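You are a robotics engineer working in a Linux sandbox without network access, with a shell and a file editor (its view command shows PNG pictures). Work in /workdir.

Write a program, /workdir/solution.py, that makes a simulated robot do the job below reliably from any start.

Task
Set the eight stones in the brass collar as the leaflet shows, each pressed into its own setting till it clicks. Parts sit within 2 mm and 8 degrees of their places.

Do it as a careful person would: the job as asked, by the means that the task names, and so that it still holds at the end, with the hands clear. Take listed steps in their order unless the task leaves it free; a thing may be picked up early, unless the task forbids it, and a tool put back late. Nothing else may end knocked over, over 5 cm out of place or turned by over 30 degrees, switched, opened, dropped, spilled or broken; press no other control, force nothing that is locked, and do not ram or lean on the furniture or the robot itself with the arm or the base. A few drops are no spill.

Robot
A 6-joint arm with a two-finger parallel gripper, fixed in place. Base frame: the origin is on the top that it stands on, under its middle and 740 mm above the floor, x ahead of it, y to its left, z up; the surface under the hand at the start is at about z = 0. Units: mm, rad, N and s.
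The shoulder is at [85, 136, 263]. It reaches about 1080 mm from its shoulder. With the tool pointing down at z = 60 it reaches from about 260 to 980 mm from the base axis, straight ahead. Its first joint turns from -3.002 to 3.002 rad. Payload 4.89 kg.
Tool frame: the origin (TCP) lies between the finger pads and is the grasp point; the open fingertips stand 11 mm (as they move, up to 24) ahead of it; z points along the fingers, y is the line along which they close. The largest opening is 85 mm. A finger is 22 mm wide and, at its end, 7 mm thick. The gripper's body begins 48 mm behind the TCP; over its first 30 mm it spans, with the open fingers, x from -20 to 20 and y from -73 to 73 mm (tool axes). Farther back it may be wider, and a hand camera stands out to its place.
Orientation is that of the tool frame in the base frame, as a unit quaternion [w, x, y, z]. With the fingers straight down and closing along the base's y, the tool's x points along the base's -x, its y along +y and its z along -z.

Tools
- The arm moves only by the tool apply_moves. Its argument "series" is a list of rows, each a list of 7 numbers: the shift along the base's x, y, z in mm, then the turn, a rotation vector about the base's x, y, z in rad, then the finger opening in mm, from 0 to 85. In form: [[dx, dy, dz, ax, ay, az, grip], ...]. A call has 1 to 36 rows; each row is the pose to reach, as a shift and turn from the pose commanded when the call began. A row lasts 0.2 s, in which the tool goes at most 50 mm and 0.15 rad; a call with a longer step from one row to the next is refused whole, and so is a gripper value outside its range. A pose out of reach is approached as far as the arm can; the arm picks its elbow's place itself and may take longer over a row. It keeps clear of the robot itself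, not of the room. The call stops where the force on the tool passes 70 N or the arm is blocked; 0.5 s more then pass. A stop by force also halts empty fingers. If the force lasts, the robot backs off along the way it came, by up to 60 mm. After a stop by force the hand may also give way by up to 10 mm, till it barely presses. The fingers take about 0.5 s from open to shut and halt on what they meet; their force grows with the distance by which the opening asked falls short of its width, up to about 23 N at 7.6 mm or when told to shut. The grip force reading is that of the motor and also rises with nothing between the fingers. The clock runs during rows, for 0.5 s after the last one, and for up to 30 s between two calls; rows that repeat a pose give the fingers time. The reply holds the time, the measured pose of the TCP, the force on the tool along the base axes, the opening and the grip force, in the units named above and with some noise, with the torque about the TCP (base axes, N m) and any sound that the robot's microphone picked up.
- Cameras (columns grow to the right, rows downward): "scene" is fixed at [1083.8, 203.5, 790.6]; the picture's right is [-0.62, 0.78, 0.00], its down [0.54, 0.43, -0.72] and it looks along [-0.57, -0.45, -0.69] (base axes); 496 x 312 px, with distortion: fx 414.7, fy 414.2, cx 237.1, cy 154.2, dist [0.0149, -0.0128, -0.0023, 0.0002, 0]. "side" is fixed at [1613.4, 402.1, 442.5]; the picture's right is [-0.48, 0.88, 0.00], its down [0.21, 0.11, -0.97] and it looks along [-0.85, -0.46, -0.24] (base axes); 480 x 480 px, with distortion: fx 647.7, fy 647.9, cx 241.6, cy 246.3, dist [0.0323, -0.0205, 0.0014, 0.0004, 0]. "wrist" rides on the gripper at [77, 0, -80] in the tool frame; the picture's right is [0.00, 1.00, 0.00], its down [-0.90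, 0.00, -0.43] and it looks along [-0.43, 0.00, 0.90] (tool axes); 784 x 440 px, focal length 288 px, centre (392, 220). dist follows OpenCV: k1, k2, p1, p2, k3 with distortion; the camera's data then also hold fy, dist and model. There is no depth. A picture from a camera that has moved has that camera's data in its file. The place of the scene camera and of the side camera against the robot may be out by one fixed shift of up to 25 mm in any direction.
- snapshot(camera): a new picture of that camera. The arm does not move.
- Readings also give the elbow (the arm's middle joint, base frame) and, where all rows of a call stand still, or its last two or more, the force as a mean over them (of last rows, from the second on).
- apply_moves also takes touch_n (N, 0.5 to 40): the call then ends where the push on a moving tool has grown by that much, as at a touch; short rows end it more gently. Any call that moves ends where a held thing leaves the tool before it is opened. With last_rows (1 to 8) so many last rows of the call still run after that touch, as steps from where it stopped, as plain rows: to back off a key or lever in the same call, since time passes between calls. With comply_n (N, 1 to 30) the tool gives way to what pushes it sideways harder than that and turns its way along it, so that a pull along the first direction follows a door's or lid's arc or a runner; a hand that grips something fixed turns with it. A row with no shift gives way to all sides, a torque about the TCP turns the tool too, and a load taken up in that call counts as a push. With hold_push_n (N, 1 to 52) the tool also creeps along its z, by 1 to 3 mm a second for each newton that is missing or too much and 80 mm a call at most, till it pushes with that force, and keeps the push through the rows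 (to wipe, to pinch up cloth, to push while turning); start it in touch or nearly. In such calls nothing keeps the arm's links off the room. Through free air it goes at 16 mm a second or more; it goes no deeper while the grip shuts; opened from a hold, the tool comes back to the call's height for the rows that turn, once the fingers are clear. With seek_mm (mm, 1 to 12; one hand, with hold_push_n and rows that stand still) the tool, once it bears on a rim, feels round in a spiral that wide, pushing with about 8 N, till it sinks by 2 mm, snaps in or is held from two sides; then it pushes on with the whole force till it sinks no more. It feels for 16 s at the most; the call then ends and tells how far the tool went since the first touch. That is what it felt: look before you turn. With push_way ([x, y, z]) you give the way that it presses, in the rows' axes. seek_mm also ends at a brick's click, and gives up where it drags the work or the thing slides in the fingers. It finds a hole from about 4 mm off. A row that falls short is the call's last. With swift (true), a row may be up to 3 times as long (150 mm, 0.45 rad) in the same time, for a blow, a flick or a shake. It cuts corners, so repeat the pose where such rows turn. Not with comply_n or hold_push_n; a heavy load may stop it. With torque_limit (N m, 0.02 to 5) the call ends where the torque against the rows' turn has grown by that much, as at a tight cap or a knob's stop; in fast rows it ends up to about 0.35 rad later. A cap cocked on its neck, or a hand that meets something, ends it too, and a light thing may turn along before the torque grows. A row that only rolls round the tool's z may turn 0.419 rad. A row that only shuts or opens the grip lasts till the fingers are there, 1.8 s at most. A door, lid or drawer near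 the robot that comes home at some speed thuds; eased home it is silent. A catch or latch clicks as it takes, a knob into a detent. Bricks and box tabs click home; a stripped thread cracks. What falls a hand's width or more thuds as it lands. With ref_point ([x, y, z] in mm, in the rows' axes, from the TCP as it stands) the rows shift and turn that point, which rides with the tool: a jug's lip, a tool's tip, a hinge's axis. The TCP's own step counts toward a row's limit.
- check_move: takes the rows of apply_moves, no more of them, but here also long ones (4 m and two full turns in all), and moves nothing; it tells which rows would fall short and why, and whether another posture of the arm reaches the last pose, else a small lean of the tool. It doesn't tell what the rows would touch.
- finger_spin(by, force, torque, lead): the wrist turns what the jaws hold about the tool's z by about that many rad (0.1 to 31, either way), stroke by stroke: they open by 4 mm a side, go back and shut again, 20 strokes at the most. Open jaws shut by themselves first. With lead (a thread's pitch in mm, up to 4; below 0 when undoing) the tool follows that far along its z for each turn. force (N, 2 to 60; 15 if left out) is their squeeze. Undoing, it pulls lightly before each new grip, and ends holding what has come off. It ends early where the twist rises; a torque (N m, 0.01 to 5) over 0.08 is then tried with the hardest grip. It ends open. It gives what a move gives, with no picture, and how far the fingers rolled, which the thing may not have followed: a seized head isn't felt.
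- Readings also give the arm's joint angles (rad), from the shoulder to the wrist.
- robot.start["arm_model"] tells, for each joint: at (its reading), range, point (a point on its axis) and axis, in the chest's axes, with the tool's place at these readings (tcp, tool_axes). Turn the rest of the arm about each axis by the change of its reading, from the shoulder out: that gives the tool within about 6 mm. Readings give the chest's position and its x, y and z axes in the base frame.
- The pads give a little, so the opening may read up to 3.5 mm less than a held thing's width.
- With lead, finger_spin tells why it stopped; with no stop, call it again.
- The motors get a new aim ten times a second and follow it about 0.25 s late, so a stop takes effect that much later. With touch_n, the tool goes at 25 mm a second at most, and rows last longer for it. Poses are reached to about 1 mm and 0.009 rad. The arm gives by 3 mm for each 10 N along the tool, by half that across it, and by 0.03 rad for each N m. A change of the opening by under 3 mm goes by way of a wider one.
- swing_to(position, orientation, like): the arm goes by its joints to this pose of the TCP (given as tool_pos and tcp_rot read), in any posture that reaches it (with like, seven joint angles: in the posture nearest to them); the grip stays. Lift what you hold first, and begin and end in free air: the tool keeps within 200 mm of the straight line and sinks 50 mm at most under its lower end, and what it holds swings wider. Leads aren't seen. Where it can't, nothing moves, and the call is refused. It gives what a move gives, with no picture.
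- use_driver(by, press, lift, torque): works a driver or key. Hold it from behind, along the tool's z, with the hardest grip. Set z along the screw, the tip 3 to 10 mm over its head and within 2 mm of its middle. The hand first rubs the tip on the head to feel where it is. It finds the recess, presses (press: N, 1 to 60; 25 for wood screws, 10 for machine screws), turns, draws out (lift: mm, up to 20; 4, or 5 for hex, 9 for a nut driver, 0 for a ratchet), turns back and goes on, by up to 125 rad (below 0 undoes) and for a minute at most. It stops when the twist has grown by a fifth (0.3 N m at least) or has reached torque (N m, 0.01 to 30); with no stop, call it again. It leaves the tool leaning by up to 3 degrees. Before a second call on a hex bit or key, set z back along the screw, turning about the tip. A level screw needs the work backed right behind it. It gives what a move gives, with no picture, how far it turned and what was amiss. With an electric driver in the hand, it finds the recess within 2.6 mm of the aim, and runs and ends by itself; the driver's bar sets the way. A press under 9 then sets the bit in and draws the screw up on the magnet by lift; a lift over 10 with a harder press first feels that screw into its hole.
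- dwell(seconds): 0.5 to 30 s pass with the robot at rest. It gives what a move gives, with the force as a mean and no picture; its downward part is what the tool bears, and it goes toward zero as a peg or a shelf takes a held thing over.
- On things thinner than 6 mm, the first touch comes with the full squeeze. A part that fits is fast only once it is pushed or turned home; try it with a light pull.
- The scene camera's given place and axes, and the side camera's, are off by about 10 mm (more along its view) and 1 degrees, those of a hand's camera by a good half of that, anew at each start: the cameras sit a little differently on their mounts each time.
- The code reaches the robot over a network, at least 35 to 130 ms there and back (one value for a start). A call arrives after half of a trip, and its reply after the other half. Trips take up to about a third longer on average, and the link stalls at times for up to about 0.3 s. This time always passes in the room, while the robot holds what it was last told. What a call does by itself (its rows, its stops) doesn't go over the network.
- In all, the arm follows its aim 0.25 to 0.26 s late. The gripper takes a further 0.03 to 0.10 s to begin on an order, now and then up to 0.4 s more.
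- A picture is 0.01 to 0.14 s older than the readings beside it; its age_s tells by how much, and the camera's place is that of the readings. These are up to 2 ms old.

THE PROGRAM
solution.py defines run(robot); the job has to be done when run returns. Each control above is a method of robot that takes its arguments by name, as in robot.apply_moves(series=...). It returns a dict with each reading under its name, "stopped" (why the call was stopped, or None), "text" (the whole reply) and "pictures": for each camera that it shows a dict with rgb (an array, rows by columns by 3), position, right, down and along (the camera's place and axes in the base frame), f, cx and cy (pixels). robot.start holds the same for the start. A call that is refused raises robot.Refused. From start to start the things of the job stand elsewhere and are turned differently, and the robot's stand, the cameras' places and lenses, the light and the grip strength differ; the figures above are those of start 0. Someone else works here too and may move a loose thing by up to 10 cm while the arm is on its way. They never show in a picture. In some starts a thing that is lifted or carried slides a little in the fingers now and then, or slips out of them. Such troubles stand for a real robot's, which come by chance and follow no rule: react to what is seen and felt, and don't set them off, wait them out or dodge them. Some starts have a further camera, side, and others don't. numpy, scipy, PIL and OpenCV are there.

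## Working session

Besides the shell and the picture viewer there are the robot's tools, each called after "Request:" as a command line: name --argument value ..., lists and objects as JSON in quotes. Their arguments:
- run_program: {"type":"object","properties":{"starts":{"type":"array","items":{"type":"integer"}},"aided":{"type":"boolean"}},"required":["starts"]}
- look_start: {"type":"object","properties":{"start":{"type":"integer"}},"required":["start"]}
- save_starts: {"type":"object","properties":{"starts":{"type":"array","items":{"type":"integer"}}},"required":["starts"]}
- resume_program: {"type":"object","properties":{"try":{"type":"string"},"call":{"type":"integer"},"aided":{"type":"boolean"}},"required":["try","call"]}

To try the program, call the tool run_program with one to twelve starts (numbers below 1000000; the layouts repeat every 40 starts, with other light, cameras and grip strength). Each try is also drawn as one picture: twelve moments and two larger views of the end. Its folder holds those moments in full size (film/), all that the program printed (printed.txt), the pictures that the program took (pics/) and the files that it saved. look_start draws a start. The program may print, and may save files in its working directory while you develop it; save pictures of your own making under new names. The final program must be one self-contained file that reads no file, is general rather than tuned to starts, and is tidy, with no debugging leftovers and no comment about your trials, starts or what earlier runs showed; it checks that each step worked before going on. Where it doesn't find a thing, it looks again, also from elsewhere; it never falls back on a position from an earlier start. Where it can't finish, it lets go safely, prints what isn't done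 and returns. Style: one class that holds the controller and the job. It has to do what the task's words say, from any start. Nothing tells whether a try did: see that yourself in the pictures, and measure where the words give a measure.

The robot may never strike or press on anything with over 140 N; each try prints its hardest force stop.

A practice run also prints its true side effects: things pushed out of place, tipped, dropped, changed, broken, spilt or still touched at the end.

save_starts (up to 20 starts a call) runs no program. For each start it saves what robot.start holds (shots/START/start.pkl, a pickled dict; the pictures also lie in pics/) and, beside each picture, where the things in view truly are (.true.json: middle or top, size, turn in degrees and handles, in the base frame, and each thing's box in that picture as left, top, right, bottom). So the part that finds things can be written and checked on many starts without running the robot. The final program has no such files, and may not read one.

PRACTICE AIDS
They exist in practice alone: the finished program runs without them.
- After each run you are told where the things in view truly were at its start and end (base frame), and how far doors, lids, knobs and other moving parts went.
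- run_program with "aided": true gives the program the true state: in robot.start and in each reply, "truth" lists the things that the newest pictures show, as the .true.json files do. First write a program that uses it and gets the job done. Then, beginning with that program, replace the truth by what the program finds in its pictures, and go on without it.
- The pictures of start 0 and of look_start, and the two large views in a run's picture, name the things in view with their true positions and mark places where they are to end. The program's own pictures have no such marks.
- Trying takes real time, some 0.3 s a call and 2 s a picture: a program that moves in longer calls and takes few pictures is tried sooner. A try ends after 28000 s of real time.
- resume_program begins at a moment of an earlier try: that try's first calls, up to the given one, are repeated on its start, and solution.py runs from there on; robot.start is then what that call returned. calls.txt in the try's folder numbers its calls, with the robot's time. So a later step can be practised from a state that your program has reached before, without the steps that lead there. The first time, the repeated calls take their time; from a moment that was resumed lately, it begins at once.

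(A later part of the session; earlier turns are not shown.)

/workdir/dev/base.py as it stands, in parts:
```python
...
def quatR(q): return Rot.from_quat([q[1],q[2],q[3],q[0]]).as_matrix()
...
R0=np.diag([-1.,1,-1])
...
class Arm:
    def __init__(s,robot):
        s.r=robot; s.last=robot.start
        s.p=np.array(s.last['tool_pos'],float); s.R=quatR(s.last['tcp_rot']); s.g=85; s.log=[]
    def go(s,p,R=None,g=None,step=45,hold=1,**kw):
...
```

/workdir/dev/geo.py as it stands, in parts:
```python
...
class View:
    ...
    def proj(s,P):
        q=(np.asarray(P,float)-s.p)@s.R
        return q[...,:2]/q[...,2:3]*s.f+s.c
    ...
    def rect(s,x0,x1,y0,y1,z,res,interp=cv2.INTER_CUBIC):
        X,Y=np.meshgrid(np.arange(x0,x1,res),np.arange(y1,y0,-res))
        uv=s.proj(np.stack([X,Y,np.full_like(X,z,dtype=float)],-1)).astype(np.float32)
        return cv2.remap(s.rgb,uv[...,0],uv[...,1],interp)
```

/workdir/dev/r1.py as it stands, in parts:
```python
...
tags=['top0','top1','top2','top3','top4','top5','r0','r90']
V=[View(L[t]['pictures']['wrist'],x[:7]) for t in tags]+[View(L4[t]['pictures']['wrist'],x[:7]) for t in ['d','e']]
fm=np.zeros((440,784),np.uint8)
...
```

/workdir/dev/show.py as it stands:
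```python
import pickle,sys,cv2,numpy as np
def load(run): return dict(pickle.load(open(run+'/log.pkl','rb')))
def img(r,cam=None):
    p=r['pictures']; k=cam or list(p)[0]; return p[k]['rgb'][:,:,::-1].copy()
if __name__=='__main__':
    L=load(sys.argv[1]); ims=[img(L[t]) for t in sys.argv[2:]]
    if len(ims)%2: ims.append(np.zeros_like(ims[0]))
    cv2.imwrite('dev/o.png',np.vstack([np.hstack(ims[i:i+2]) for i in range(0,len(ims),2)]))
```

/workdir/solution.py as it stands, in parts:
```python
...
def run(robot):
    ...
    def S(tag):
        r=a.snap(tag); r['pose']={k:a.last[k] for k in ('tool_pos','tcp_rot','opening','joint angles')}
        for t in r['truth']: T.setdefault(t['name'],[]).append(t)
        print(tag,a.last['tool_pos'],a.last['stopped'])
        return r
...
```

View /workdir/runs/006_start10/film.png

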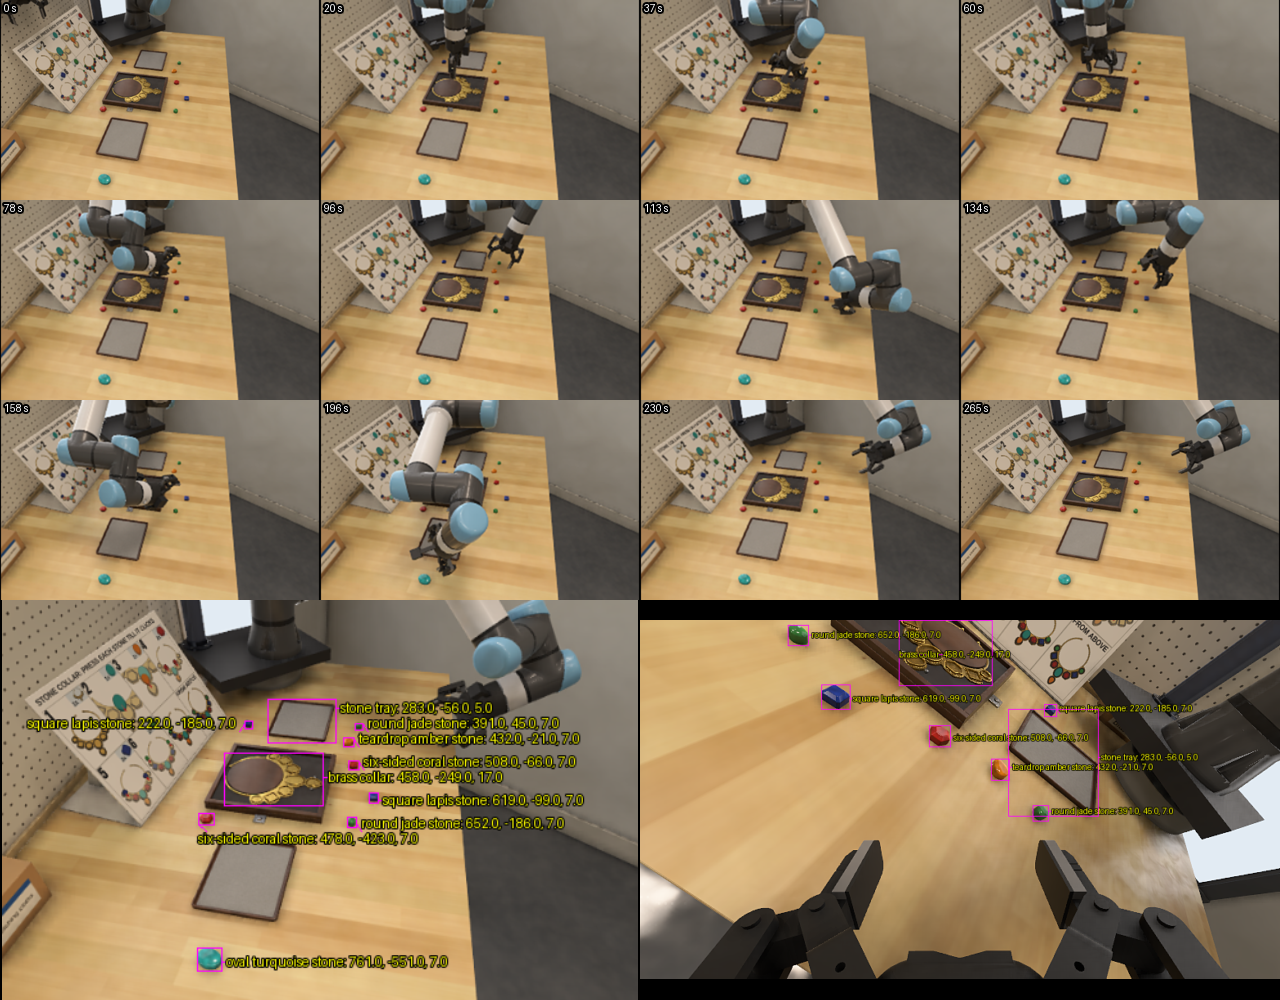

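```bash
cd /workdir/dev; python3 - <<'E'
from geo import *
ims=[]
for s in range(40):
    d=pickle.load(open(f'../shots/{s}/start.pkl','rb')); v=View(d['pictures']['wrist']); R=quatR(d['tcp_rot'])
    print(s,(R.T@(v.p-d['tool_pos'])).round(1),(R.T@v.R).round(2).T.tolist(),v.f,v.c,d['joint angles'])
    im=cv2.resize(v.rgb[:,:,::-1],None,fx=0.4,fy=0.4,interpolation=cv2.INTER_AREA); cv2.putText(im,str(s),(5,20),0,0.7,(0,0,255),2); ims.append(im)
cv2.imwrite('o.png',np.vstack([np.hstack(ims[i:i+5]) for i in range(0,40,5)]))
E
sed -n 1,60p ../runs/006_start10/calls.txt | cut -c1-150 | sed -n 22,45p
```

```text
0 [ 76.9   0.6 -80.2] [[0.0, 1.0, 0.0], [-0.9, 0.0, -0.43], [-0.43, -0.0, 0.9]] 287.5 [392. 220.] [-0.185, -0.23, 0.0, 2.292, 2.061, 1.571, -0.185]
1 [ 76.8  -0.2 -80.5] [[-0.0, 1.0, 0.0], [-0.9, -0.0, -0.43], [-0.43, -0.0, 0.9]] 287.5 [392. 220.] [-0.833, 0.005, 0.0, 2.035, 2.04, 1.571, -0.833]
2 [ 76.9   0.2 -79.9] [[-0.0, 1.0, -0.0], [-0.9, -0.0, -0.43], [-0.43, -0.0, 0.9]] 287.5 [392. 220.] [0.78, 0.073, 0.0, 1.749, 1.822, 1.571, 0.78]
3 [ 77.4   0.1 -80.3] [[-0.0, 1.0, 0.0], [-0.9, -0.0, -0.43], [-0.43, -0.0, 0.9]] 287.5 [392. 220.] [-1.131, 0.038, 0.0, 1.827, 1.868, 1.571, -1.133]
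4 [ 76.7   0.  -80.1] [[-0.0, 1.0, -0.0], [-0.9, -0.0, -0.43], [-0.43, 0.0, 0.9]] 287.5 [392. 220.] [-1.504, -0.058, 0.0, 1.998, 1.941, 1.571, -1.504]
5 [ 76.8  -0.4 -80.3] [[0.0, 1.0, -0.0], [-0.9, -0.0, -0.43], [-0.43, 0.0, 0.9]] 287.5 [392. 220.] [-1.888, -0.049, 0.0, 2.037, 1.988, 1.571, -1.888]
6 [ 77.    0.5 -80. ] [[-0.0, 1.0, 0.0], [-0.9, -0.0, -0.43], [-0.43, -0.0, 0.9]] 287.5 [392. 220.] [-0.347, -0.127, 0.0, 1.998, 1.873, 1.571, -0.347]
7 [ 76.4  -0.2 -79.8] [[0.0, 1.0, -0.0], [-0.9, -0.0, -0.43], [-0.43, 0.0, 0.9]] 287.5 [392. 220.] [-0.365, -0.037, 0.0, 2.143, 2.105, 1.571, -0.365]
8 [ 77.3   0.  -80.2] [[-0.0, 1.0, 0.0], [-0.9, -0.0, -0.43], [-0.43, -0.0, 0.9]] 287.5 [392. 220.] [-0.761, 0.119, 0.0, 1.752, 1.871, 1.571, -0.761]
9 [ 77.    0.2 -80.1] [[-0.0, 1.0, -0.0], [-0.9, -0.0, -0.43], [-0.43, 0.0, 0.9]] 287.5 [392. 220.] [-1.354, -0.126, 0.0, 2.14, 2.014, 1.571, -1.354]
10 [ 77.   -0.2 -79.3] [[0.0, 1.0, -0.0], [-0.9, 0.0, -0.43], [-0.43, 0.0, 0.9]] 287.5 [392. 220.] [-1.429, 0.218, 0.0, 1.599, 1.817, 1.571, -1.429]
11 [ 77.3   0.2 -79.8] [[-0.0, 1.0, 0.0], [-0.9, -0.0, -0.43], [-0.43, -0.0, 0.9]] 287.5 [392. 220.] [-0.312, 0.209, 0.0, 1.63, 1.84, 1.571, -0.312]
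12 [ 76.8  -0.1 -79.8] [[-0.0, 1.0, -0.0], [-0.9, -0.0, -0.43], [-0.43, 0.0, 0.9]] 287.5 [392. 220.] [-2.11, 0.829, 0.0, 0.408, 1.239, 1.571, -2.11]
13 [ 77.    0.5 -80.3] [[-0.0, 1.0, 0.0], [-0.9, -0.0, -0.43], [-0.43, -0.0, 0.9]] 287.5 [392. 220.] [-0.689, 0.035, 0.0, 1.922, 1.957, 1.571, -0.689]
14 [ 76.9   0.2 -80.2] [[-0.0, 1.0, 0.0], [-0.9, 0.0, -0.43], [-0.43, -0.0, 0.9]] 287.5 [392. 220.] [-1.679, 0.066, 0.0, 1.979, 2.046, 1.571, -1.679]
15 [ 77.4   0.1 -80.1] [[-0.0, 1.0, 0.0], [-0.9, 0.0, -0.43], [-0.43, -0.0, 0.9]] 287.5 [392. 220.] [-0.782, -0.08, 0.0, 2.093, 2.012, 1.573, -0.784]
16 [ 76.6  -0.3 -80.2] [[0.0, 1.0, 0.0], [-0.9, 0.0, -0.43], [-0.43, -0.0, 0.9]] 287.5 [392. 220.] [-1.845, -0.312, 0.0, 2.079, 1.765, 1.571, -1.845]
17 [ 77.1   0.4 -80.2] [[0.0, 1.0, -0.0], [-0.9, 0.0, -0.43], [-0.43, 0.0, 0.9]] 287.5 [392. 220.] [-0.131, -0.243, 0.0, 2.128, 1.887, 1.571, -0.131]
18 [ 77.   -0.5 -80. ] [[-0.0, 1.0, 0.0], [-0.9, -0.0, -0.43], [-0.43, -0.0, 0.9]] 287.5 [392. 220.] [-1.543, 0.298, 0.0, 1.552, 1.85, 1.571, -1.543]
19 [ 76.3   0.2 -80.4] [[-0.0, 1.0, -0.0], [-0.9, -0.0, -0.43], [-0.43, 0.0, 0.9]] 287.5 [392. 220.] [-1.616, 0.093, 0.0, 1.723, 1.813, 1.571, -1.616]
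20 [ 77.3   0.2 -80.2] [[-0.0, 1.0, -0.0], [-0.9, -0.0, -0.43], [-0.43, 0.0, 0.9]] 287.5 [392. 220.] [-1.471, 0.161, 0.0, 1.702, 1.864, 1.571, -1.471]
21 [ 76.6  -0.1 -80.1] [[-0.0, 1.0, 0.0], [-0.9, -0.0, -0.43], [-0.43, -0.0, 0.9]] 287.5 [392. 220.] [-0.632, 0.213, 0.0, 1.569, 1.782, 1.571, -0.634]
22 [ 76.5   0.4 -80.2] [[0.0, 1.0, -0.0], [-0.9, 0.0, -0.43], [-0.43, 0.0, 0.9]] 287.5 [392. 220.] [0.73, 0.047, 0.0, 1.986, 2.033, 1.571, 0.73]
23 [ 77.   -0.2 -80.1] [[-0.0, 1.0, 0.0], [-0.9, -0.0, -0.43], [-0.43, -0.0, 0.9]] 287.5 [392. 220.] [-0.204, -0.222, 0.0, 2.025, 1.801, 1.571, -0.204]
24 [ 77.1  -0.5 -80.2] [[-0.0, 1.0, 0.0], [-0.9, -0.0, -0.43], [-0.43, -0.0, 0.9]] 287.5 [392. 220.] [0.867, 0.152, 0.0, 1.744, 1.895, 1.571, 0.867]
25 [ 77.4   0.1 -79.9] [[0.0, 1.0, 0.0], [-0.9, 0.0, -0.43], [-0.43, -0.0, 0.9]] 287.5 [392. 220.] [-1.62, -0.079, 0.0, 2.016, 1.939, 1.571, -1.62]
26 [ 76.6  -0.5 -80.3] [[0.0, 1.0, -0.0], [-0.9, -0.0, -0.43], [-0.43, 0.0, 0.9]] 287.5 [392. 220.] [-0.031, -0.119, 0.0, 2.152, 2.033, 1.571, -0.031]
27 [ 76.7   0.5 -80. ] [[-0.0, 1.0, 0.0], [-0.9, 0.0, -0.43], [-0.43, -0.0, 0.9]] 287.5 [392. 220.] [-0.824, 0.031, 0.0, 1.854, 1.885, 1.571, -0.824]
28 [ 77.   -0.6 -80.3] [[-0.0, 1.0, -0.0], [-0.9, -0.0, -0.43], [-0.43, 0.0, 0.9]] 287.5 [392. 220.] [-0.7, 0.194, 0.0, 1.63, 1.826, 1.571, -0.7]
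29 [ 77.2   0.5 -80.1] [[-0.0, 1.0, -0.0], [-0.9, -0.0, -0.43], [-0.43, 0.0, 0.9]] 287.5 [392. 220.] [-2.07, 0.817, 0.0, 0.431, 1.25, 1.571, -2.07]
30 [ 77.    0.1 -79.9] [[-0.0, 1.0, 0.0], [-0.9, -0.0, -0.43], [-0.43, -0.0, 0.9]] 287.5 [392. 220.] [-0.449, -0.031, 0.0, 1.988, 1.957, 1.571, -0.45]
31 [ 76.8   0.6 -80.3] [[0.0, 1.0, -0.0], [-0.9, 0.0, -0.43], [-0.43, 0.0, 0.9]] 287.5 [392. 220.] [-0.415, -0.199, 0.0, 2.061, 1.864, 1.571, -0.417]
32 [ 76.4   0.1 -80. ] [[0.0, 1.0, 0.0], [-0.9, 0.0, -0.43], [-0.43, 0.0, 0.9]] 287.5 [392. 220.] [-2.058, 0.754, 0.0, 0.922, 1.677, 1.571, -2.058]
33 [ 76.7   0.2 -80.1] [[-0.0, 1.0, 0.0], [-0.9, -0.0, -0.43], [-0.43, -0.0, 0.9]] 287.5 [392. 220.] [-1.463, -0.216, 0.0, 2.042, 1.824, 1.571, -1.463]
34 [ 76.7  -0.3 -80.1] [[0.0, 1.0, 0.0], [-0.9, 0.0, -0.43], [-0.43, -0.0, 0.9]] 287.5 [392. 220.] [-0.838, 0.311, 0.0, 1.721, 2.032, 1.571, -0.838]
35 [ 77.   -0.2 -80. ] [[-0.0, 1.0, -0.0], [-0.9, -0.0, -0.43], [-0.43, -0.0, 0.9]] 287.5 [392. 220.] [-1.04, 0.201, 0.0, 1.744, 1.944, 1.571, -1.04]
36 [ 76.6   0.1 -80. ] [[-0.0, 1.0, 0.0], [-0.9, 0.0, -0.43], [-0.43, -0.0, 0.9]] 287.5 [392. 220.] [-0.271, 0.112, 0.0, 1.761, 1.873, 1.571, -0.272]
37 [ 77.1   0.6 -80.5] [[-0.0, 1.0, 0.0], [-0.9, -0.0, -0.43], [-0.43, -0.0, 0.9]] 287.5 [392. 220.] [-1.988, 0.195, 0.0, 1.714, 1.908, 1.571, -1.988]
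38 [ 77.2  -0.8 -80.2] [[0.0, 1.0, 0.0], [-0.9, 0.0, -0.43], [-0.43, 0.0, 0.9]] 287.5 [392. 220.] [-0.569, -0.215, 0.0, 2.066, 1.852, 1.571, -0.569]
39 [ 77.    0.2 -79.9] [[-0.0, 1.0, 0.0], [-0.9, -0.0, -0.43], [-0.43, -0.0, 0.9]] 287.5 [392. 220.] [-1.639, -0.11, 0.0, 1.944, 1.834, 1.571, -1.639]
22 29.6 s apply_moves
23 29.7 s snapshot
24 30.7 s apply_moves
25 31.4 s apply_moves
26 31.5 s snapshot
27 32.5 s apply_moves
28 34.1 s apply_moves
29 35.4 s apply_moves
30 35.5 s snapshot
31 36.7 s apply_moves
32 39.9 s apply_moves
33 41.2 s apply_moves
34 41.3 s snapshot
35 42.5 s apply_moves
36 44.3 s apply_moves
37 45.6 s apply_moves
38 45.7 s snapshot
39 46.9 s apply_moves
40 48.9 s apply_moves
41 50.2 s apply_moves
42 50.3 s snapshot
43 51.5 s apply_moves
44 53.2 s apply_moves
45 54.6 s apply_moves
```

View /workdir/dev/o.png

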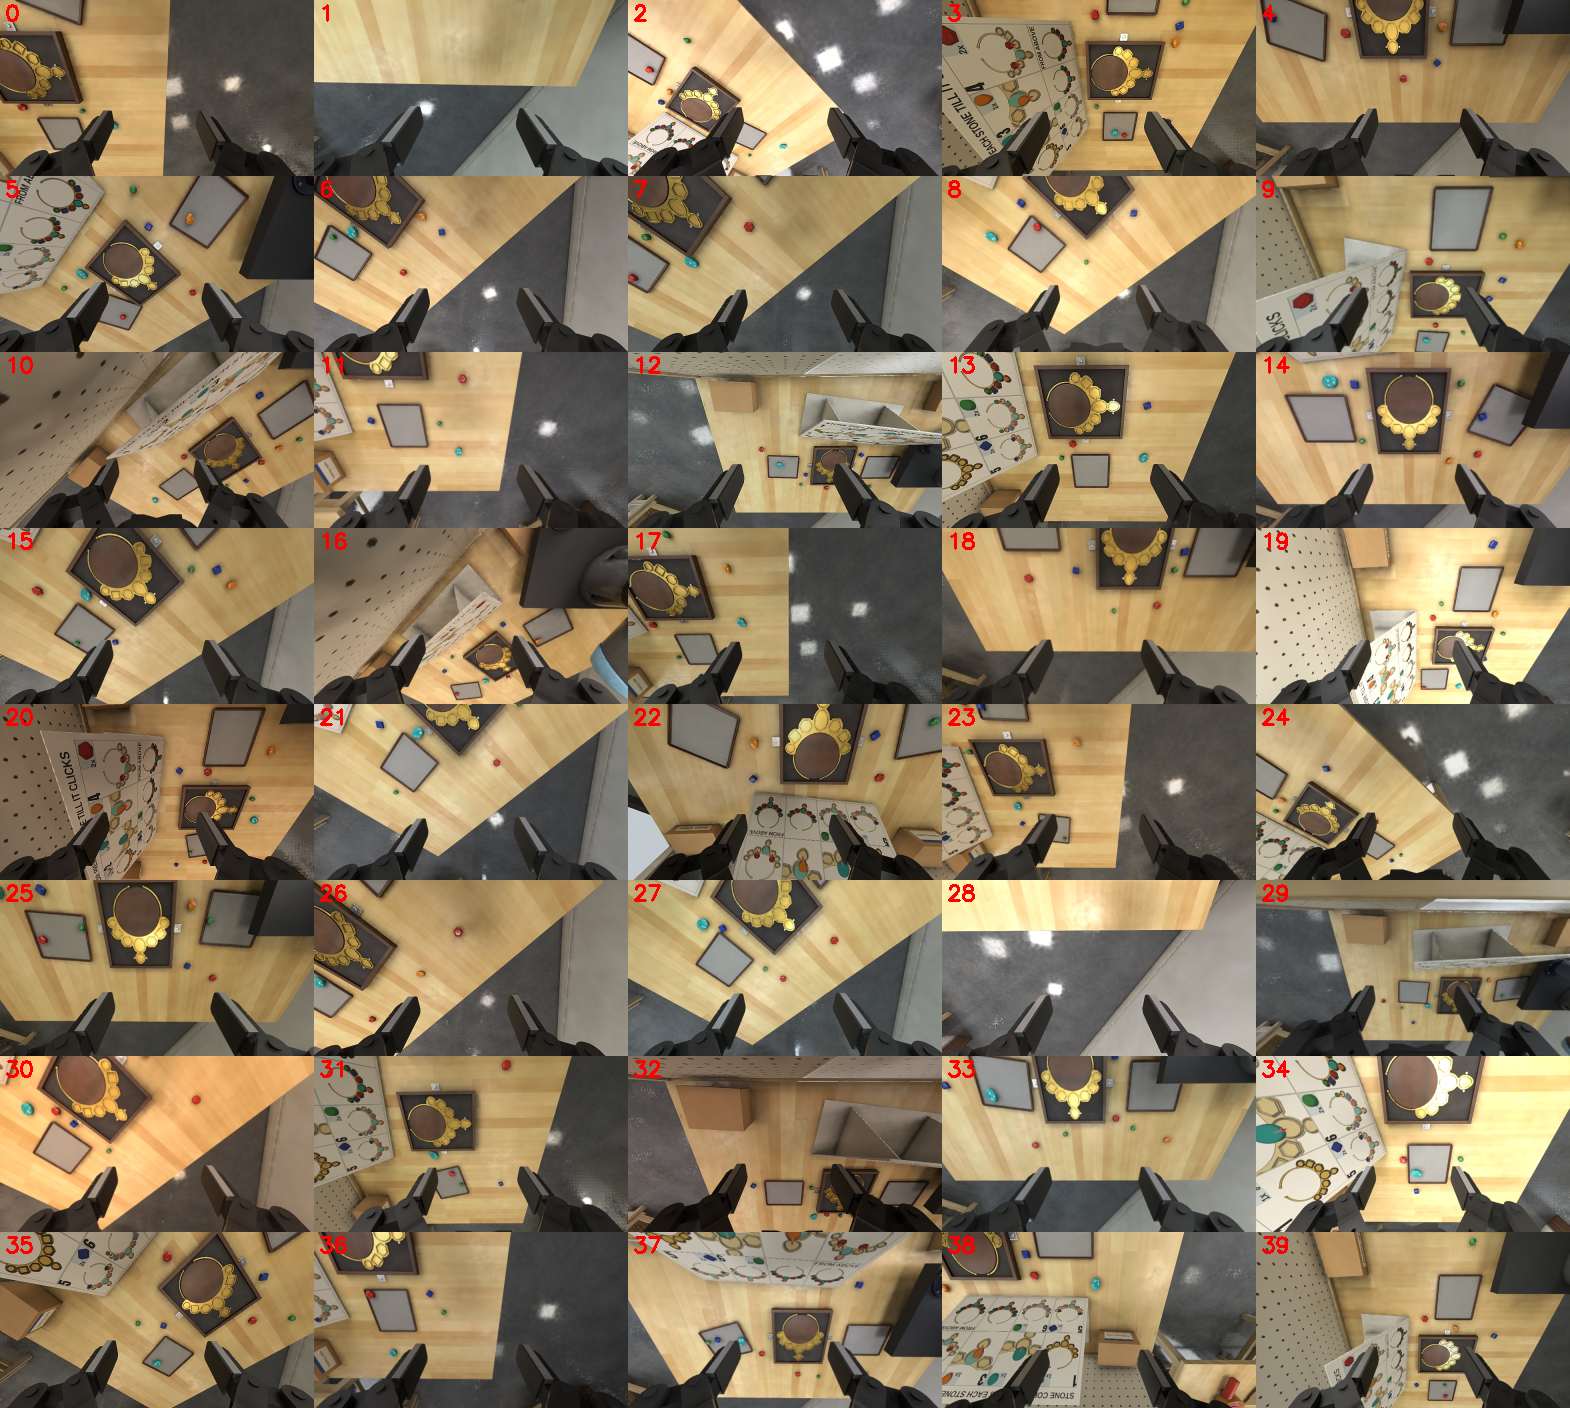

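```bash
cd /workdir; cat dev/base.py > solution.py; cat >> solution.py <<'E'
def run(robot):
    a=Arm(robot)
    print(robot.start['text'])
    d=np.array([432,-21,150.])-a.p; rv=Rot.from_matrix(R0@a.R.T).as_rotvec()
    rows=[[float(v) for v in [*(d*i/6),*(rv*i/6),85]] for i in range(1,7)]
    r=robot.check_move(series=rows); print(r)
    r=a.go([432,-21,150],R0); print(r['text']); print({k:v for k,v in r.items() if k not in('text','truth')})
    r=robot.check_move(series=[[-250,-26,-120,0,0,0,85]]); print(r)
    r=robot.check_move(series=[[0,0,0,0,0,3,85],[0,0,0,0,0,5,85]]); print(r)
E
```

```text
(no output)
```

Request:
resume_program --try "runs/006_start10" --call 24

```text
start 10: the program ran to its end; ended at 35 s after 4 calls; force stops 0; side effects: none; picture: runs/007_start10/film.png
truly, at the start (base frame, mm): oval turquoise stone middle [761.0, -551.0, 7.0], turned 123.0 degrees; teardrop amber stone middle [432.0, -21.0, 7.0], turned 2.0 degrees; six-sided coral stone middle [508.0, -66.0, 7.0], turned -41.0 degrees; six-sided coral stone middle [478.0, -423.0, 7.0], turned 62.0 degrees; square lapis stone middle [619.0, -99.0, 7.0], turned 97.0 degrees; square lapis stone middle [222.0, -185.0, 7.0], turned 87.0 degrees; round jade stone middle [652.0, -186.0, 7.0], turned -3.0 degrees; round jade stone middle [391.0, 45.0, 7.0], turned 5.0 degrees; leaflet middle [218.0, -438.0, 133.0], turned 129.0 degrees
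truly, at the end (base frame, mm): oval turquoise stone middle [761.0, -551.0, 7.0], turned 123.0 degrees; teardrop amber stone middle [432.0, -21.0, 7.0], turned 2.0 degrees; six-sided coral stone middle [508.0, -66.0, 7.0], turned -41.0 degrees; six-sided coral stone middle [478.0, -423.0, 7.0], turned 62.0 degrees; square lapis stone middle [619.0, -99.0, 7.0], turned 97.0 degrees; square lapis stone middle [222.0, -185.0, 7.0], turned 87.0 degrees; round jade stone middle [652.0, -186.0, 7.0], turned -3.0 degrees; round jade stone middle [391.0, 45.0, 7.0], turned 5.0 degrees; stone tray middle [283.0, -56.0, 5.0], turned 135.0 degrees; brass collar middle [458.0, -249.0, 17.0], turned 135.0 degrees
t: 30.7
tool_pos: [464.0, -243.1, 149.8]
tcp_rot: [0.037, 0.908, -0.416, -0.044]
force: [0.5, -1.2, -0.2]
torque: [-0.02, 0.0, -0.02]
opening: 85.0
grip_force: 0.0
joint angles: [-0.777, 0.234, 0.0, 2.135, 2.311, 1.67, -3.056]
elbow: [136.6, -65.8, 676.4]
joints allow a turn about the tool's z of: [6.109, 0.0]
chest position: [0.1, 0.1, 262.9]
chest axes: [[1.0, 0.0, 0.0], [0.0, 1.0, 0.0], [0.0, 0.0, 1.0]]
{'stopped': None, 'text': 'every row is in reach', 'every row is in reach': '', 'pictures': {}}
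t: 34.9
tool_pos: [431.3, -21.0, 150.4]
tcp_rot: [0.0, 0.0, 1.0, 0.003]
force: [-0.5, 0.8, 0.2]
torque: [0.01, -0.01, 0.02]
opening: 85.0
grip_force: 0.0
joint angles: [-0.429, -0.026, 0.0, 2.45, 2.423, 1.566, -0.429]
elbow: [52.2, 10.2, 687.7]
joints allow a turn about the tool's z of: [3.491, -2.618]
chest position: [0.1, 0.1, 262.9]
chest axes: [[1.0, 0.0, 0.0], [0.0, 1.0, 0.0], [0.0, 0.0, 1.0]]
{'stopped': None, 't': 34.9, 'tool_pos': [431.3, -21.0, 150.4], 'tcp_rot': [0.0, 0.0, 1.0, 0.003], 'force': [-0.5, 0.8, 0.2], 'torque': [0.01, -0.01, 0.02], 'opening': 85.0, 'grip_force': 0.0, 'joint angles': [-0.429, -0.026, 0.0, 2.45, 2.423, 1.566, -0.429], 'elbow': [52.2, 10.2, 687.7], "joints allow a turn about the tool's z of": [3.491, -2.618], 'chest position': [0.1, 0.1, 262.9], 'chest axes': [[1.0, 0.0, 0.0], [0.0, 1.0, 0.0], [0.0, 0.0, 1.0]], 'pictures': {}}
{'stopped': None, 'text': "would fall short: row 1 (row 1: the arm would meet the robot's body; short by 158.0 mm and 0.0 rad; no clear posture reaches the last pose from here)", 'would fall short': "row 1 (row 1: the arm would meet the robot's body; short by 158.0 mm and 0.0 rad; no clear posture reaches the last pose from here)", 'pictures': {}}
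{'stopped': None, 'text': 'would fall short: row 1, 2 (row 1: joint 6 at its end (1 is at the shoulder); short by 2.0 mm and 0.349 rad; another posture of the arm reaches the last pose)', 'would fall short': 'row 1, 2 (row 1: joint 6 at its end (1 is at the shoulder); short by 2.0 mm and 0.349 rad; another posture of the arm reaches the last pose)', 'pictures': {}}
```

```bash
cd /workdir/dev; cat > r2.py <<'E'
from geo import *
L=load('../runs/005_start0'); L4=load('../runs/004_start0')
x,P=pickle.load(open('ba0.pkl','rb'))
# symmetry axis
from scipy.spatial import cKDTree
def dense(P,n=10):
    t=np.arange(len(P)*n)/n; return np.c_[np.interp(t,np.arange(len(P)),P[:,0]),np.interp(t,np.arange(len(P)),P[:,1])]
D=dense(P); T=cKDTree(D)
outer=(np.hypot(P[:,0]-450,P[:,1]+345)>68)&(P[:,1]>-330)
def f(y):
    c,s=np.cos(y[1]),np.sin(y[1]); Q=(P[outer]-[y[0],-300])@np.array([[c,-s],[s,c]]); Q[:,0]*=-1
    Q=Q@np.array([[c,s],[-s,c]])+[y[0],-300]; return T.query(Q)[0]
r=least_squares(f,[450,0.001],loss='soft_l1',f_scale=0.2); print(r.x,np.median(r.fun))
tags=['top0','top1','top2','top3','top4','top5','r0','r90']
V=[View(L[t]['pictures']['wrist'],x[:7]) for t in tags]+[View(L4[t]['pictures']['wrist'],x[:7]) for t in ['d','e']]
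ims=[]
for i in (2,3,4,6,7,9):
    ims.append(V[i].rect(430,560,-350,-178,20.5,0.25))
cv2.imwrite('o.png',np.vstack([np.hstack(ims[:3]),np.hstack(ims[3:])])[:,:,::-1])
E
python3 r2.py
```

```text
[ 4.50009119e+02 -9.59681016e-05] 0.07578021813760781
```

View /workdir/dev/o.png

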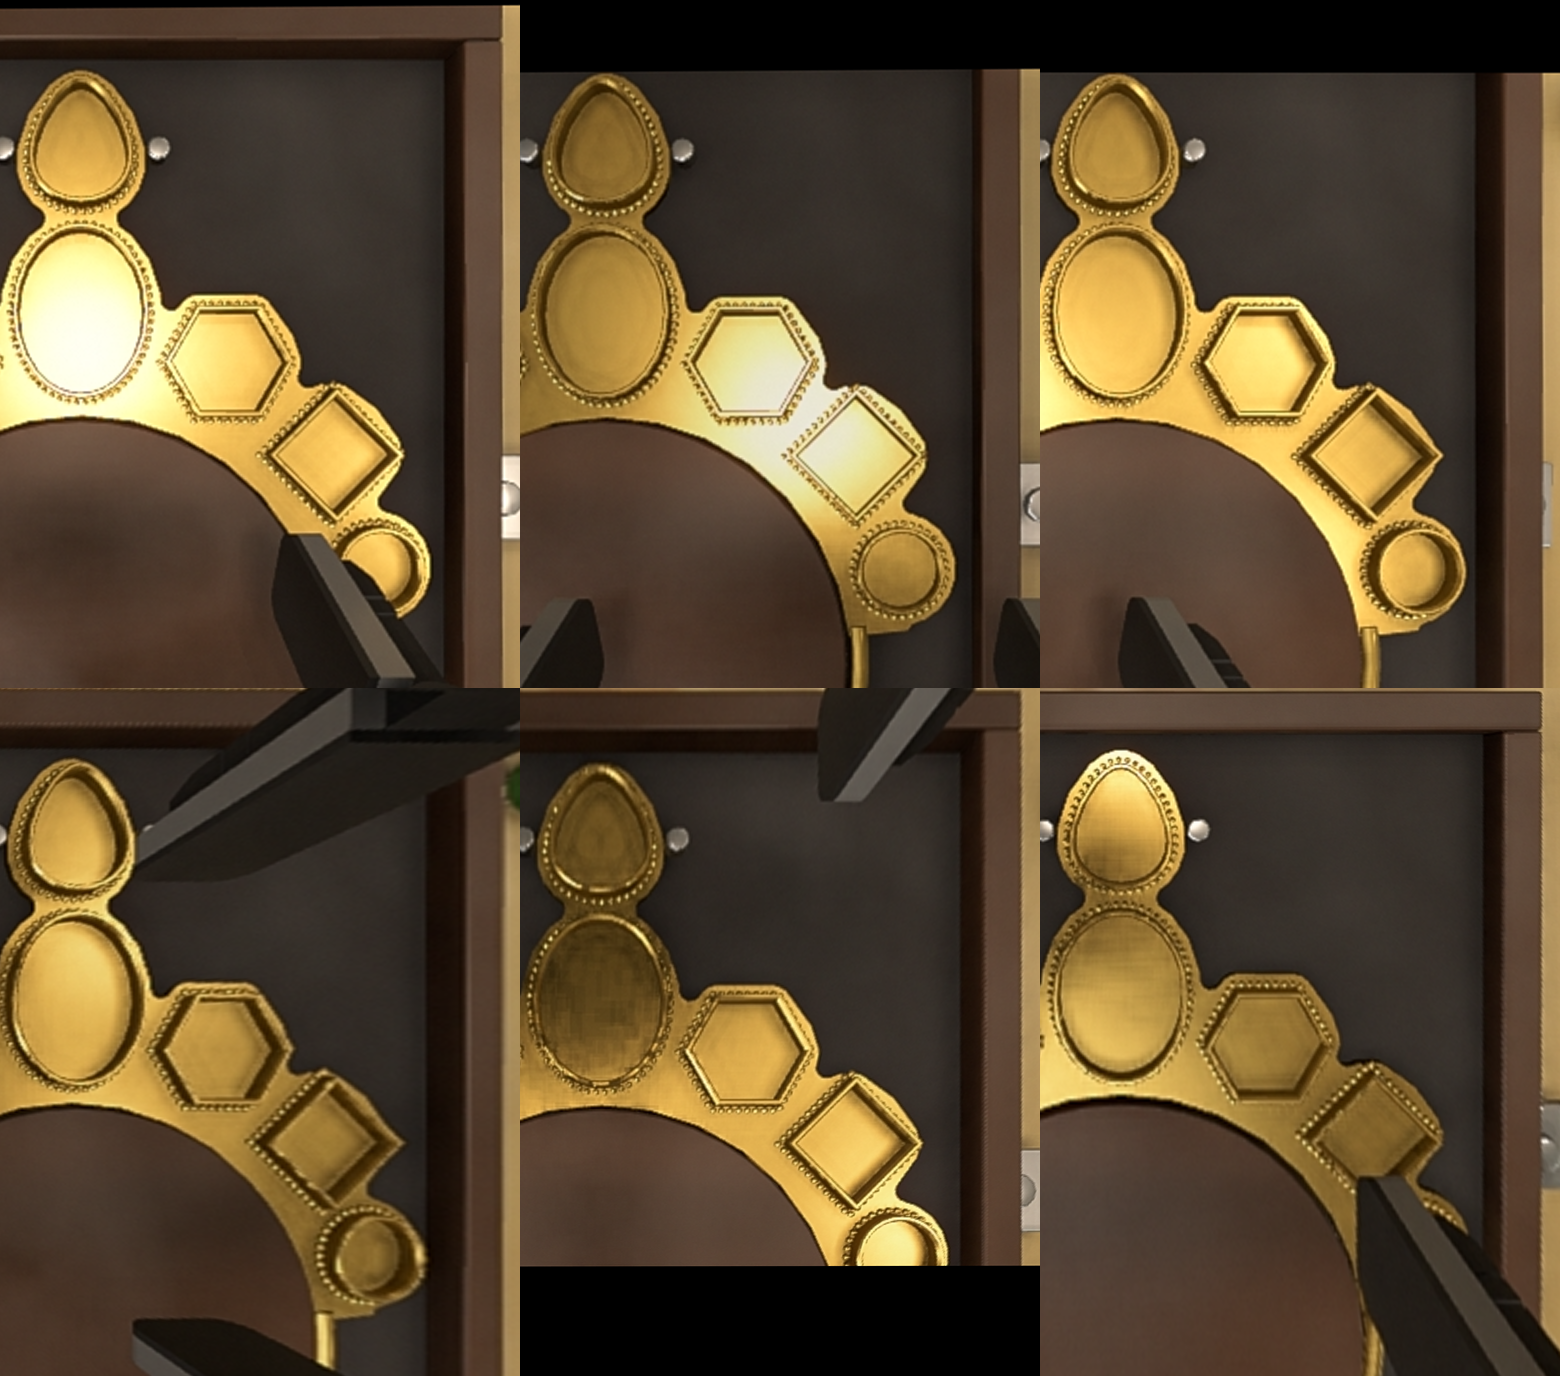

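```bash
cd /workdir/dev; cat > r3.py <<'E'
from geo import *
L=load('../runs/005_start0'); L4=load('../runs/004_start0')
x,P=pickle.load(open('ba0.pkl','rb'))
tags=['top0','top1','top2','top3','top4','top5','r0','r90']
V=[View(L[t]['pictures']['wrist'],x[:7]) for t in tags]+[View(L4[t]['pictures']['wrist'],x[:7]) for t in ['d','e']]
fm=np.zeros((440,784),np.uint8)
cv2.fillPoly(fm,[np.array([[252,270],[286,270],[293,315],[250,410],[245,440],[0,440],[60,375],[150,360],[215,300]])],1)
cv2.fillPoly(fm,[np.array([[523,270],[488,270],[482,315],[520,410],[525,440],[784,440],[700,372],[610,360],[560,300]])],1)
fm=cv2.dilate(fm,np.ones((9,9)))
G=[]
for v in V:
    g=np.log(v.rgb[...,0].astype(np.float32)+10); g=g-cv2.GaussianBlur(g,(0,0),1.2); G.append(g)
def samp(X,sq=True):
    acc=0;W=0
    for v,g in zip(V,G):
        for m in (1,-1):
            Y=X.copy(); Y[...,0]=450+m*Y[...,0]
            uv=v.proj(Y).astype(np.float32)
            w=cv2.remap((1-fm).astype(np.float32),uv[...,0],uv[...,1],cv2.INTER_NEAREST)
            r=cv2.remap(g,uv[...,0],uv[...,1],cv2.INTER_CUBIC)
            acc=acc+r*w; W=W+w
    return acc/np.maximum(W,1)
res=0.08
rows=[]
for z in (17.2,20.5):
  ims=[]
  for (cx,cy) in [(0,-213.5),(0,-255.7),(36.2,-268.1),(63.4,-291.9),(75.4,-320.7)]:
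    a=np.arange(-25,25.01,res); X,Y=np.meshgrid(cx+a,cy-a)
    im=samp(np.stack([X,Y,X*0+z],-1))
    R=np.hypot(X-cx,Y-cy); w=R<{0:24,36.2:17,63.4:18,75.4:12.5}[cx]
    A=(im*w).astype(np.float32); B=im[::-1,::-1].astype(np.float32)
    cc=cv2.matchTemplate(cv2.copyMakeBorder(B,30,30,30,30,0),A,cv2.TM_CCORR); j,i=np.unravel_index(cc.argmax(),cc.shape)
    print(z,cx-(i-30)*res/2,cy+(j-30)*res/2)
    ims.append(cv2.resize(np.clip(128+im*1500,0,255).astype(np.uint8),(320,320),interpolation=cv2.INTER_AREA))
  rows.append(np.hstack(ims))
cv2.imwrite('o.png',np.vstack(rows))
for z in np.arange(19,22.5,0.3):
    a=np.arange(-16,16,0.15); X,Y=np.meshgrid(36.2+a,-268.1-a); im=samp(np.stack([X,Y,X*0+z],-1)); print(round(z,1),im.std().round(5),end='; ')
E
python3 r3.py
```

```text
17.2 0.0 -213.66
17.2 0.0 -255.66
17.2 36.800000000000004 -268.54
17.2 63.72 -291.65999999999997
17.2 75.12 -320.5
20.5 0.08 -214.7
20.5 0.0 -255.61999999999998
20.5 37.160000000000004 -268.26000000000005
20.5 63.96 -291.73999999999995
20.5 75.28 -320.78
19.0 0.05604; 19.3 0.05744; 19.6 0.05819; 19.9 0.05789; 20.2 0.05629; 20.5 0.0533; 20.8 0.04912; 21.1 0.04431; 21.4 0.03956; 21.7 0.03544; 22.0 0.03227; 22.3 0.0302; 
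```

View /workdir/dev/o.png

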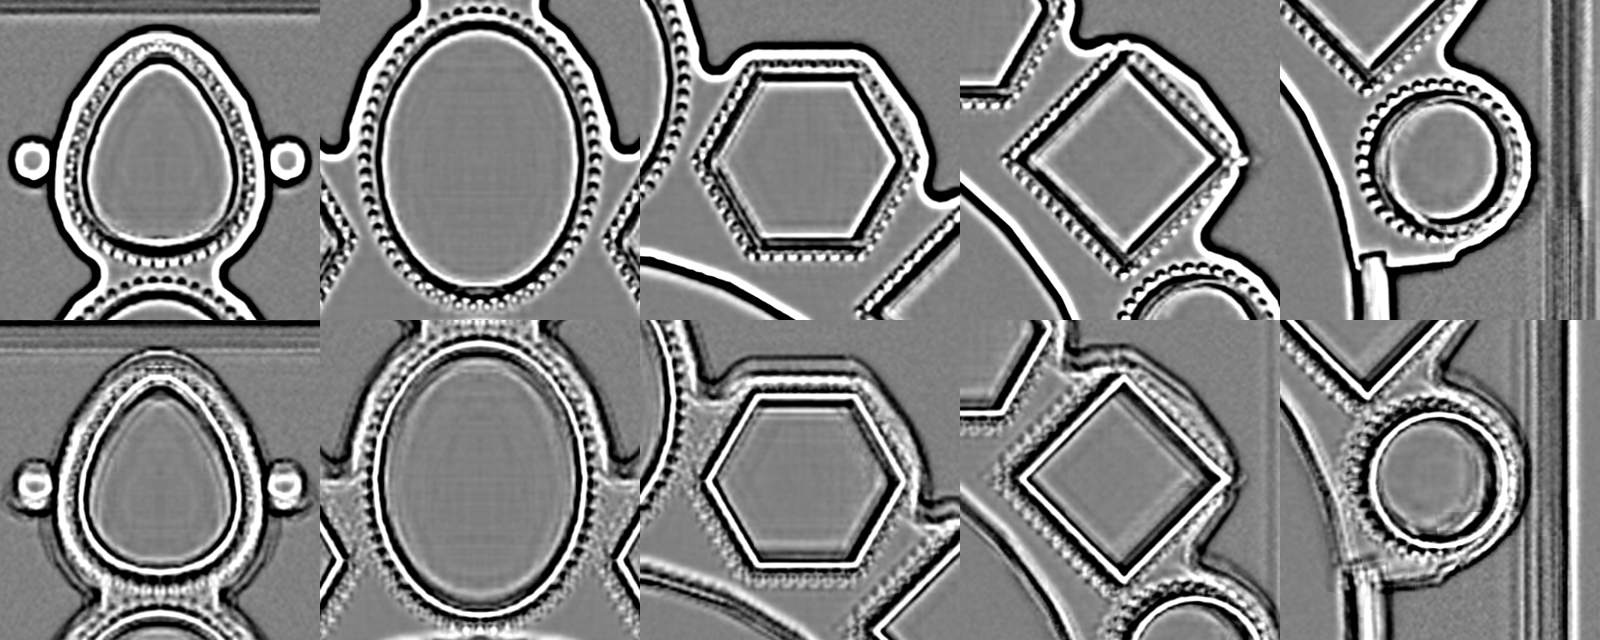

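```bash
cd /workdir/dev; cat > r4.py <<'E'
exec(open('r3.py').read().split('res=0.08')[0])
from scipy.optimize import minimize
t=np.linspace(0,2*np.pi,240,endpoint=False)
def poly(n,ap,rot):
    a=(t-rot+np.pi/n)%(2*np.pi/n)-np.pi/n; r=ap/np.cos(a); return np.c_[r*np.cos(t),r*np.sin(t)]
def sc(Q,z):
    X=np.c_[Q,np.full(len(Q),z)]; acc=0;W=0
    for v,g in zip(V,G):
        for m in (1,-1):
            Y=X.copy(); Y[:,0]=450+m*Y[:,0]; uv=v.proj(Y)
            w=ndi.map_coordinates(1-fm,uv.T[::-1],order=0); acc+=(w*ndi.map_coordinates(g,uv.T[::-1],order=1)).sum(); W+=w.sum()
    return -acc/W*100
for name,x0,fn in [('hex',[36.8,-268.3,13.2,np.pi/2,20.5],lambda y:poly(6,y[2],y[3])),('sq',[63.9,-291.7,11.3,np.pi/4,20.5],lambda y:poly(4,y[2],y[3])),
   ('round',[75.3,-320.7,10.2,10.2,20.5],lambda y:np.c_[y[2]*np.cos(t),y[3]*np.sin(t)]),('oval',[0,-255.6,16.2,21.2,20.5],lambda y:np.c_[y[2]*np.cos(t),y[3]*np.sin(t)])]:
    sim=np.vstack([x0,np.array(x0)+np.diag([.2,.2,.2,.02,.3])])
    r=minimize(lambda y:sc(fn(y)+y[:2],y[4]),x0,method='Nelder-Mead',options=dict(initial_simplex=sim,xatol=2e-3,fatol=1e-4)); print(name,r.x.round(3),np.degrees(r.x[3]),r.fun)
# teardrop ridge
rr=np.arange(9.5,17.5,0.05); th=np.radians(np.arange(-90,91,10))
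X=np.stack([rr[None]*np.cos(th)[:,None],-213.5+rr[None]*np.sin(th)[:,None],np.full((len(th),len(rr)),20.4)],-1)
im=samp(X); k=im.argmax(1); print(np.c_[np.degrees(th),rr[k],rr[k]*np.cos(th),-213.5+rr[k]*np.sin(th)].round(2))
# profiles through board edges
for name,fn in [('side',lambda s,u,z:np.stack([s,-260+u*50,z+0*s],-1)),('front',lambda s,u,z:np.stack([40+u*30,-300+s,z+0*s],-1)),('back',lambda s,u,z:np.stack([60+u*20,-300-s,z+0*s],-1)),
   ('neck',lambda s,u,z:np.stack([(s-40)*np.sin(u*0.8),-345+(s-40)*np.cos(u*0.8),z+0*s],-1))]:
    ims=[]
    for z in np.arange(10,30,0.25):
        s,u=np.meshgrid(np.arange(90,130,0.1),np.linspace(-1,1,30)); ims.append(samp(fn(s,u,z)).mean(0))
    im=np.clip(128+np.array(ims)*700,0,255).astype(np.uint8); cv2.imwrite(f'p_{name}.png',cv2.resize(im,(1200,240)))
im=np.vstack([cv2.imread(f'p_{n}.png') for n in ('side','front','back','neck')])
for k in range(0,41,2): cv2.putText(im,str(90+k),(k*30-10,12),0,0.4,(0,0,255)); im[15:25,min(k*30,1199)]=(0,0,255)
for b in range(4):
    for z in range(12,30,2): cv2.putText(im,str(z),(0,b*240+(z-10)*12+4),0,0.4,(0,0,255))
cv2.imwrite('o.png',im)
E
python3 r4.py
```

```text
hex [  37.236 -268.163   13.278    1.572   20.358] 90.07917757479538 -13.726218349962348
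sq [  64.008 -291.754   11.288    0.786   20.446] 45.04621116849922 -14.289444800944645
round [  75.307 -320.791   10.338   10.32    20.461] 591.3069522864945 -15.674006078661101
oval [  -0.    -255.594   16.376   21.262   20.257] 1218.2077901377793 -12.654425303141275
[[ -90.     14.45    0.   -227.95]
 [ -80.     14.4     2.5  -227.68]
 [ -70.     14.45    4.94 -227.08]
 [ -60.     14.55    7.28 -226.1 ]
 [ -50.     14.35    9.22 -224.49]
 [ -40.     14.1    10.8  -222.56]
 [ -30.     13.6    11.78 -220.3 ]
 [ -20.     16.5    15.5  -219.14]
 [ -10.     12.55   12.36 -215.68]
 [   0.     12.05   12.05 -213.5 ]
 [  10.     11.75   11.57 -211.46]
 [  20.     11.6    10.9  -209.53]
 [  30.     11.75   10.18 -207.62]
 [  40.     12.05    9.23 -205.75]
 [  50.     12.5     8.03 -203.92]
 [  60.     13.45    6.73 -201.85]
 [  70.     14.4     4.93 -199.97]
 [  80.     15.6     2.71 -198.14]
 [  90.     16.15    0.   -197.35]]
```

View /workdir/dev/o.png

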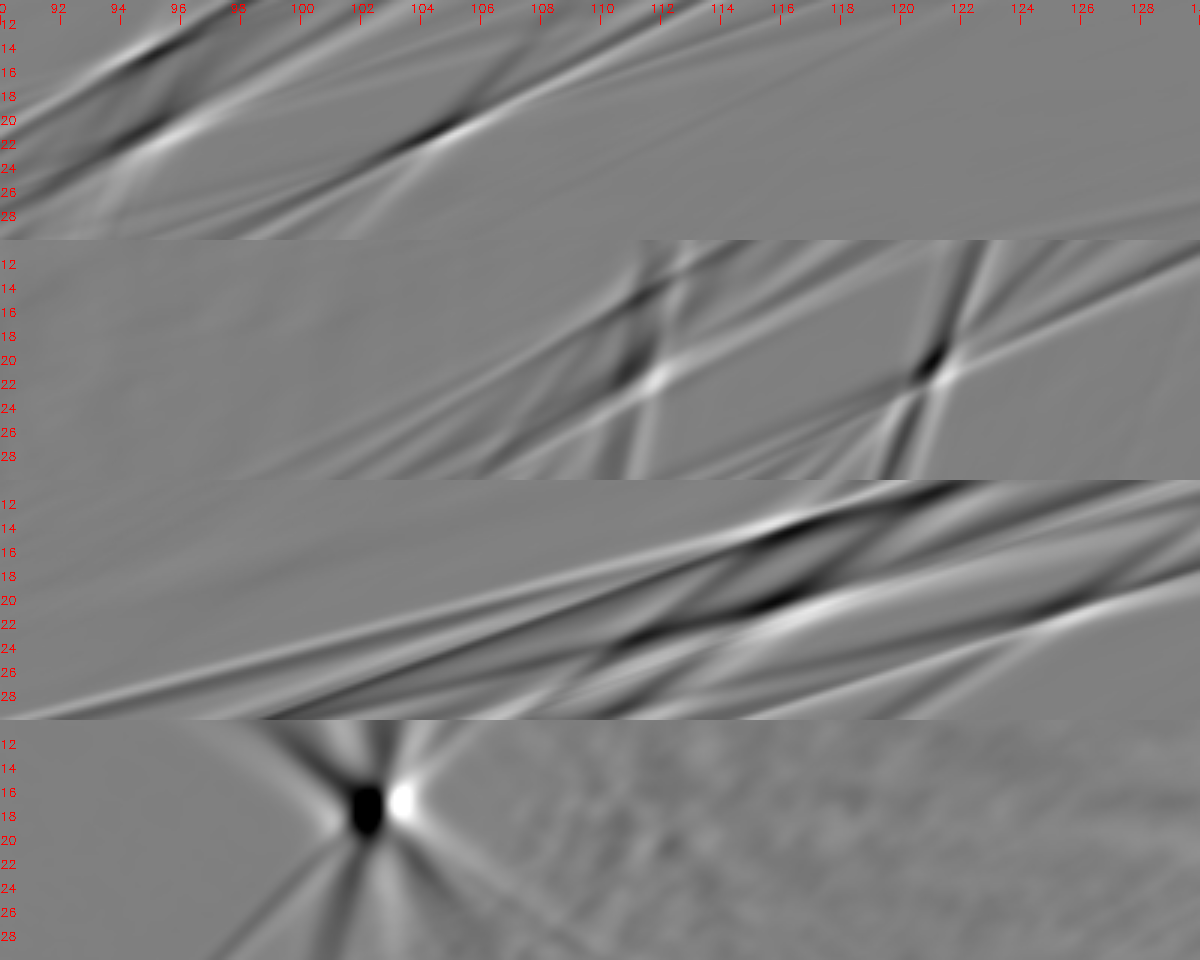

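```bash
cd /workdir/dev; python3 - <<'E'
from geo import *
L=load('../runs/006_start10')
C={'coral':[508,-66,7],'lapis':[619,-99,7],'jade':[652,-186,7],'amber':[432,-21,7]}
rows=[]
for name,tags in [('coral',['coral1','coral2','coral4','coral6','coral7']),('lapis',['lapis0','lapis2','lapis3','lapis6','lapis7']),('jade',['jade0','jade2','jade4','jade6','jade7']),('amber',['coral1','coral2','coral4','coral6','coral7'])]:
    ims=[]
    for t in tags:
        v=View(L[t]['pictures']['wrist']); u=v.proj(C[name]); u=u.clip([0,0],[783,439])
        c=cv2.getRectSubPix(v.rgb,(100,100),tuple(u)); ims.append(cv2.resize(c,(300,300),interpolation=cv2.INTER_CUBIC))
    rows.append(np.hstack(ims))
cv2.imwrite('o.png',np.vstack(rows)[:,:,::-1])
E
```

```text
(no output)
```

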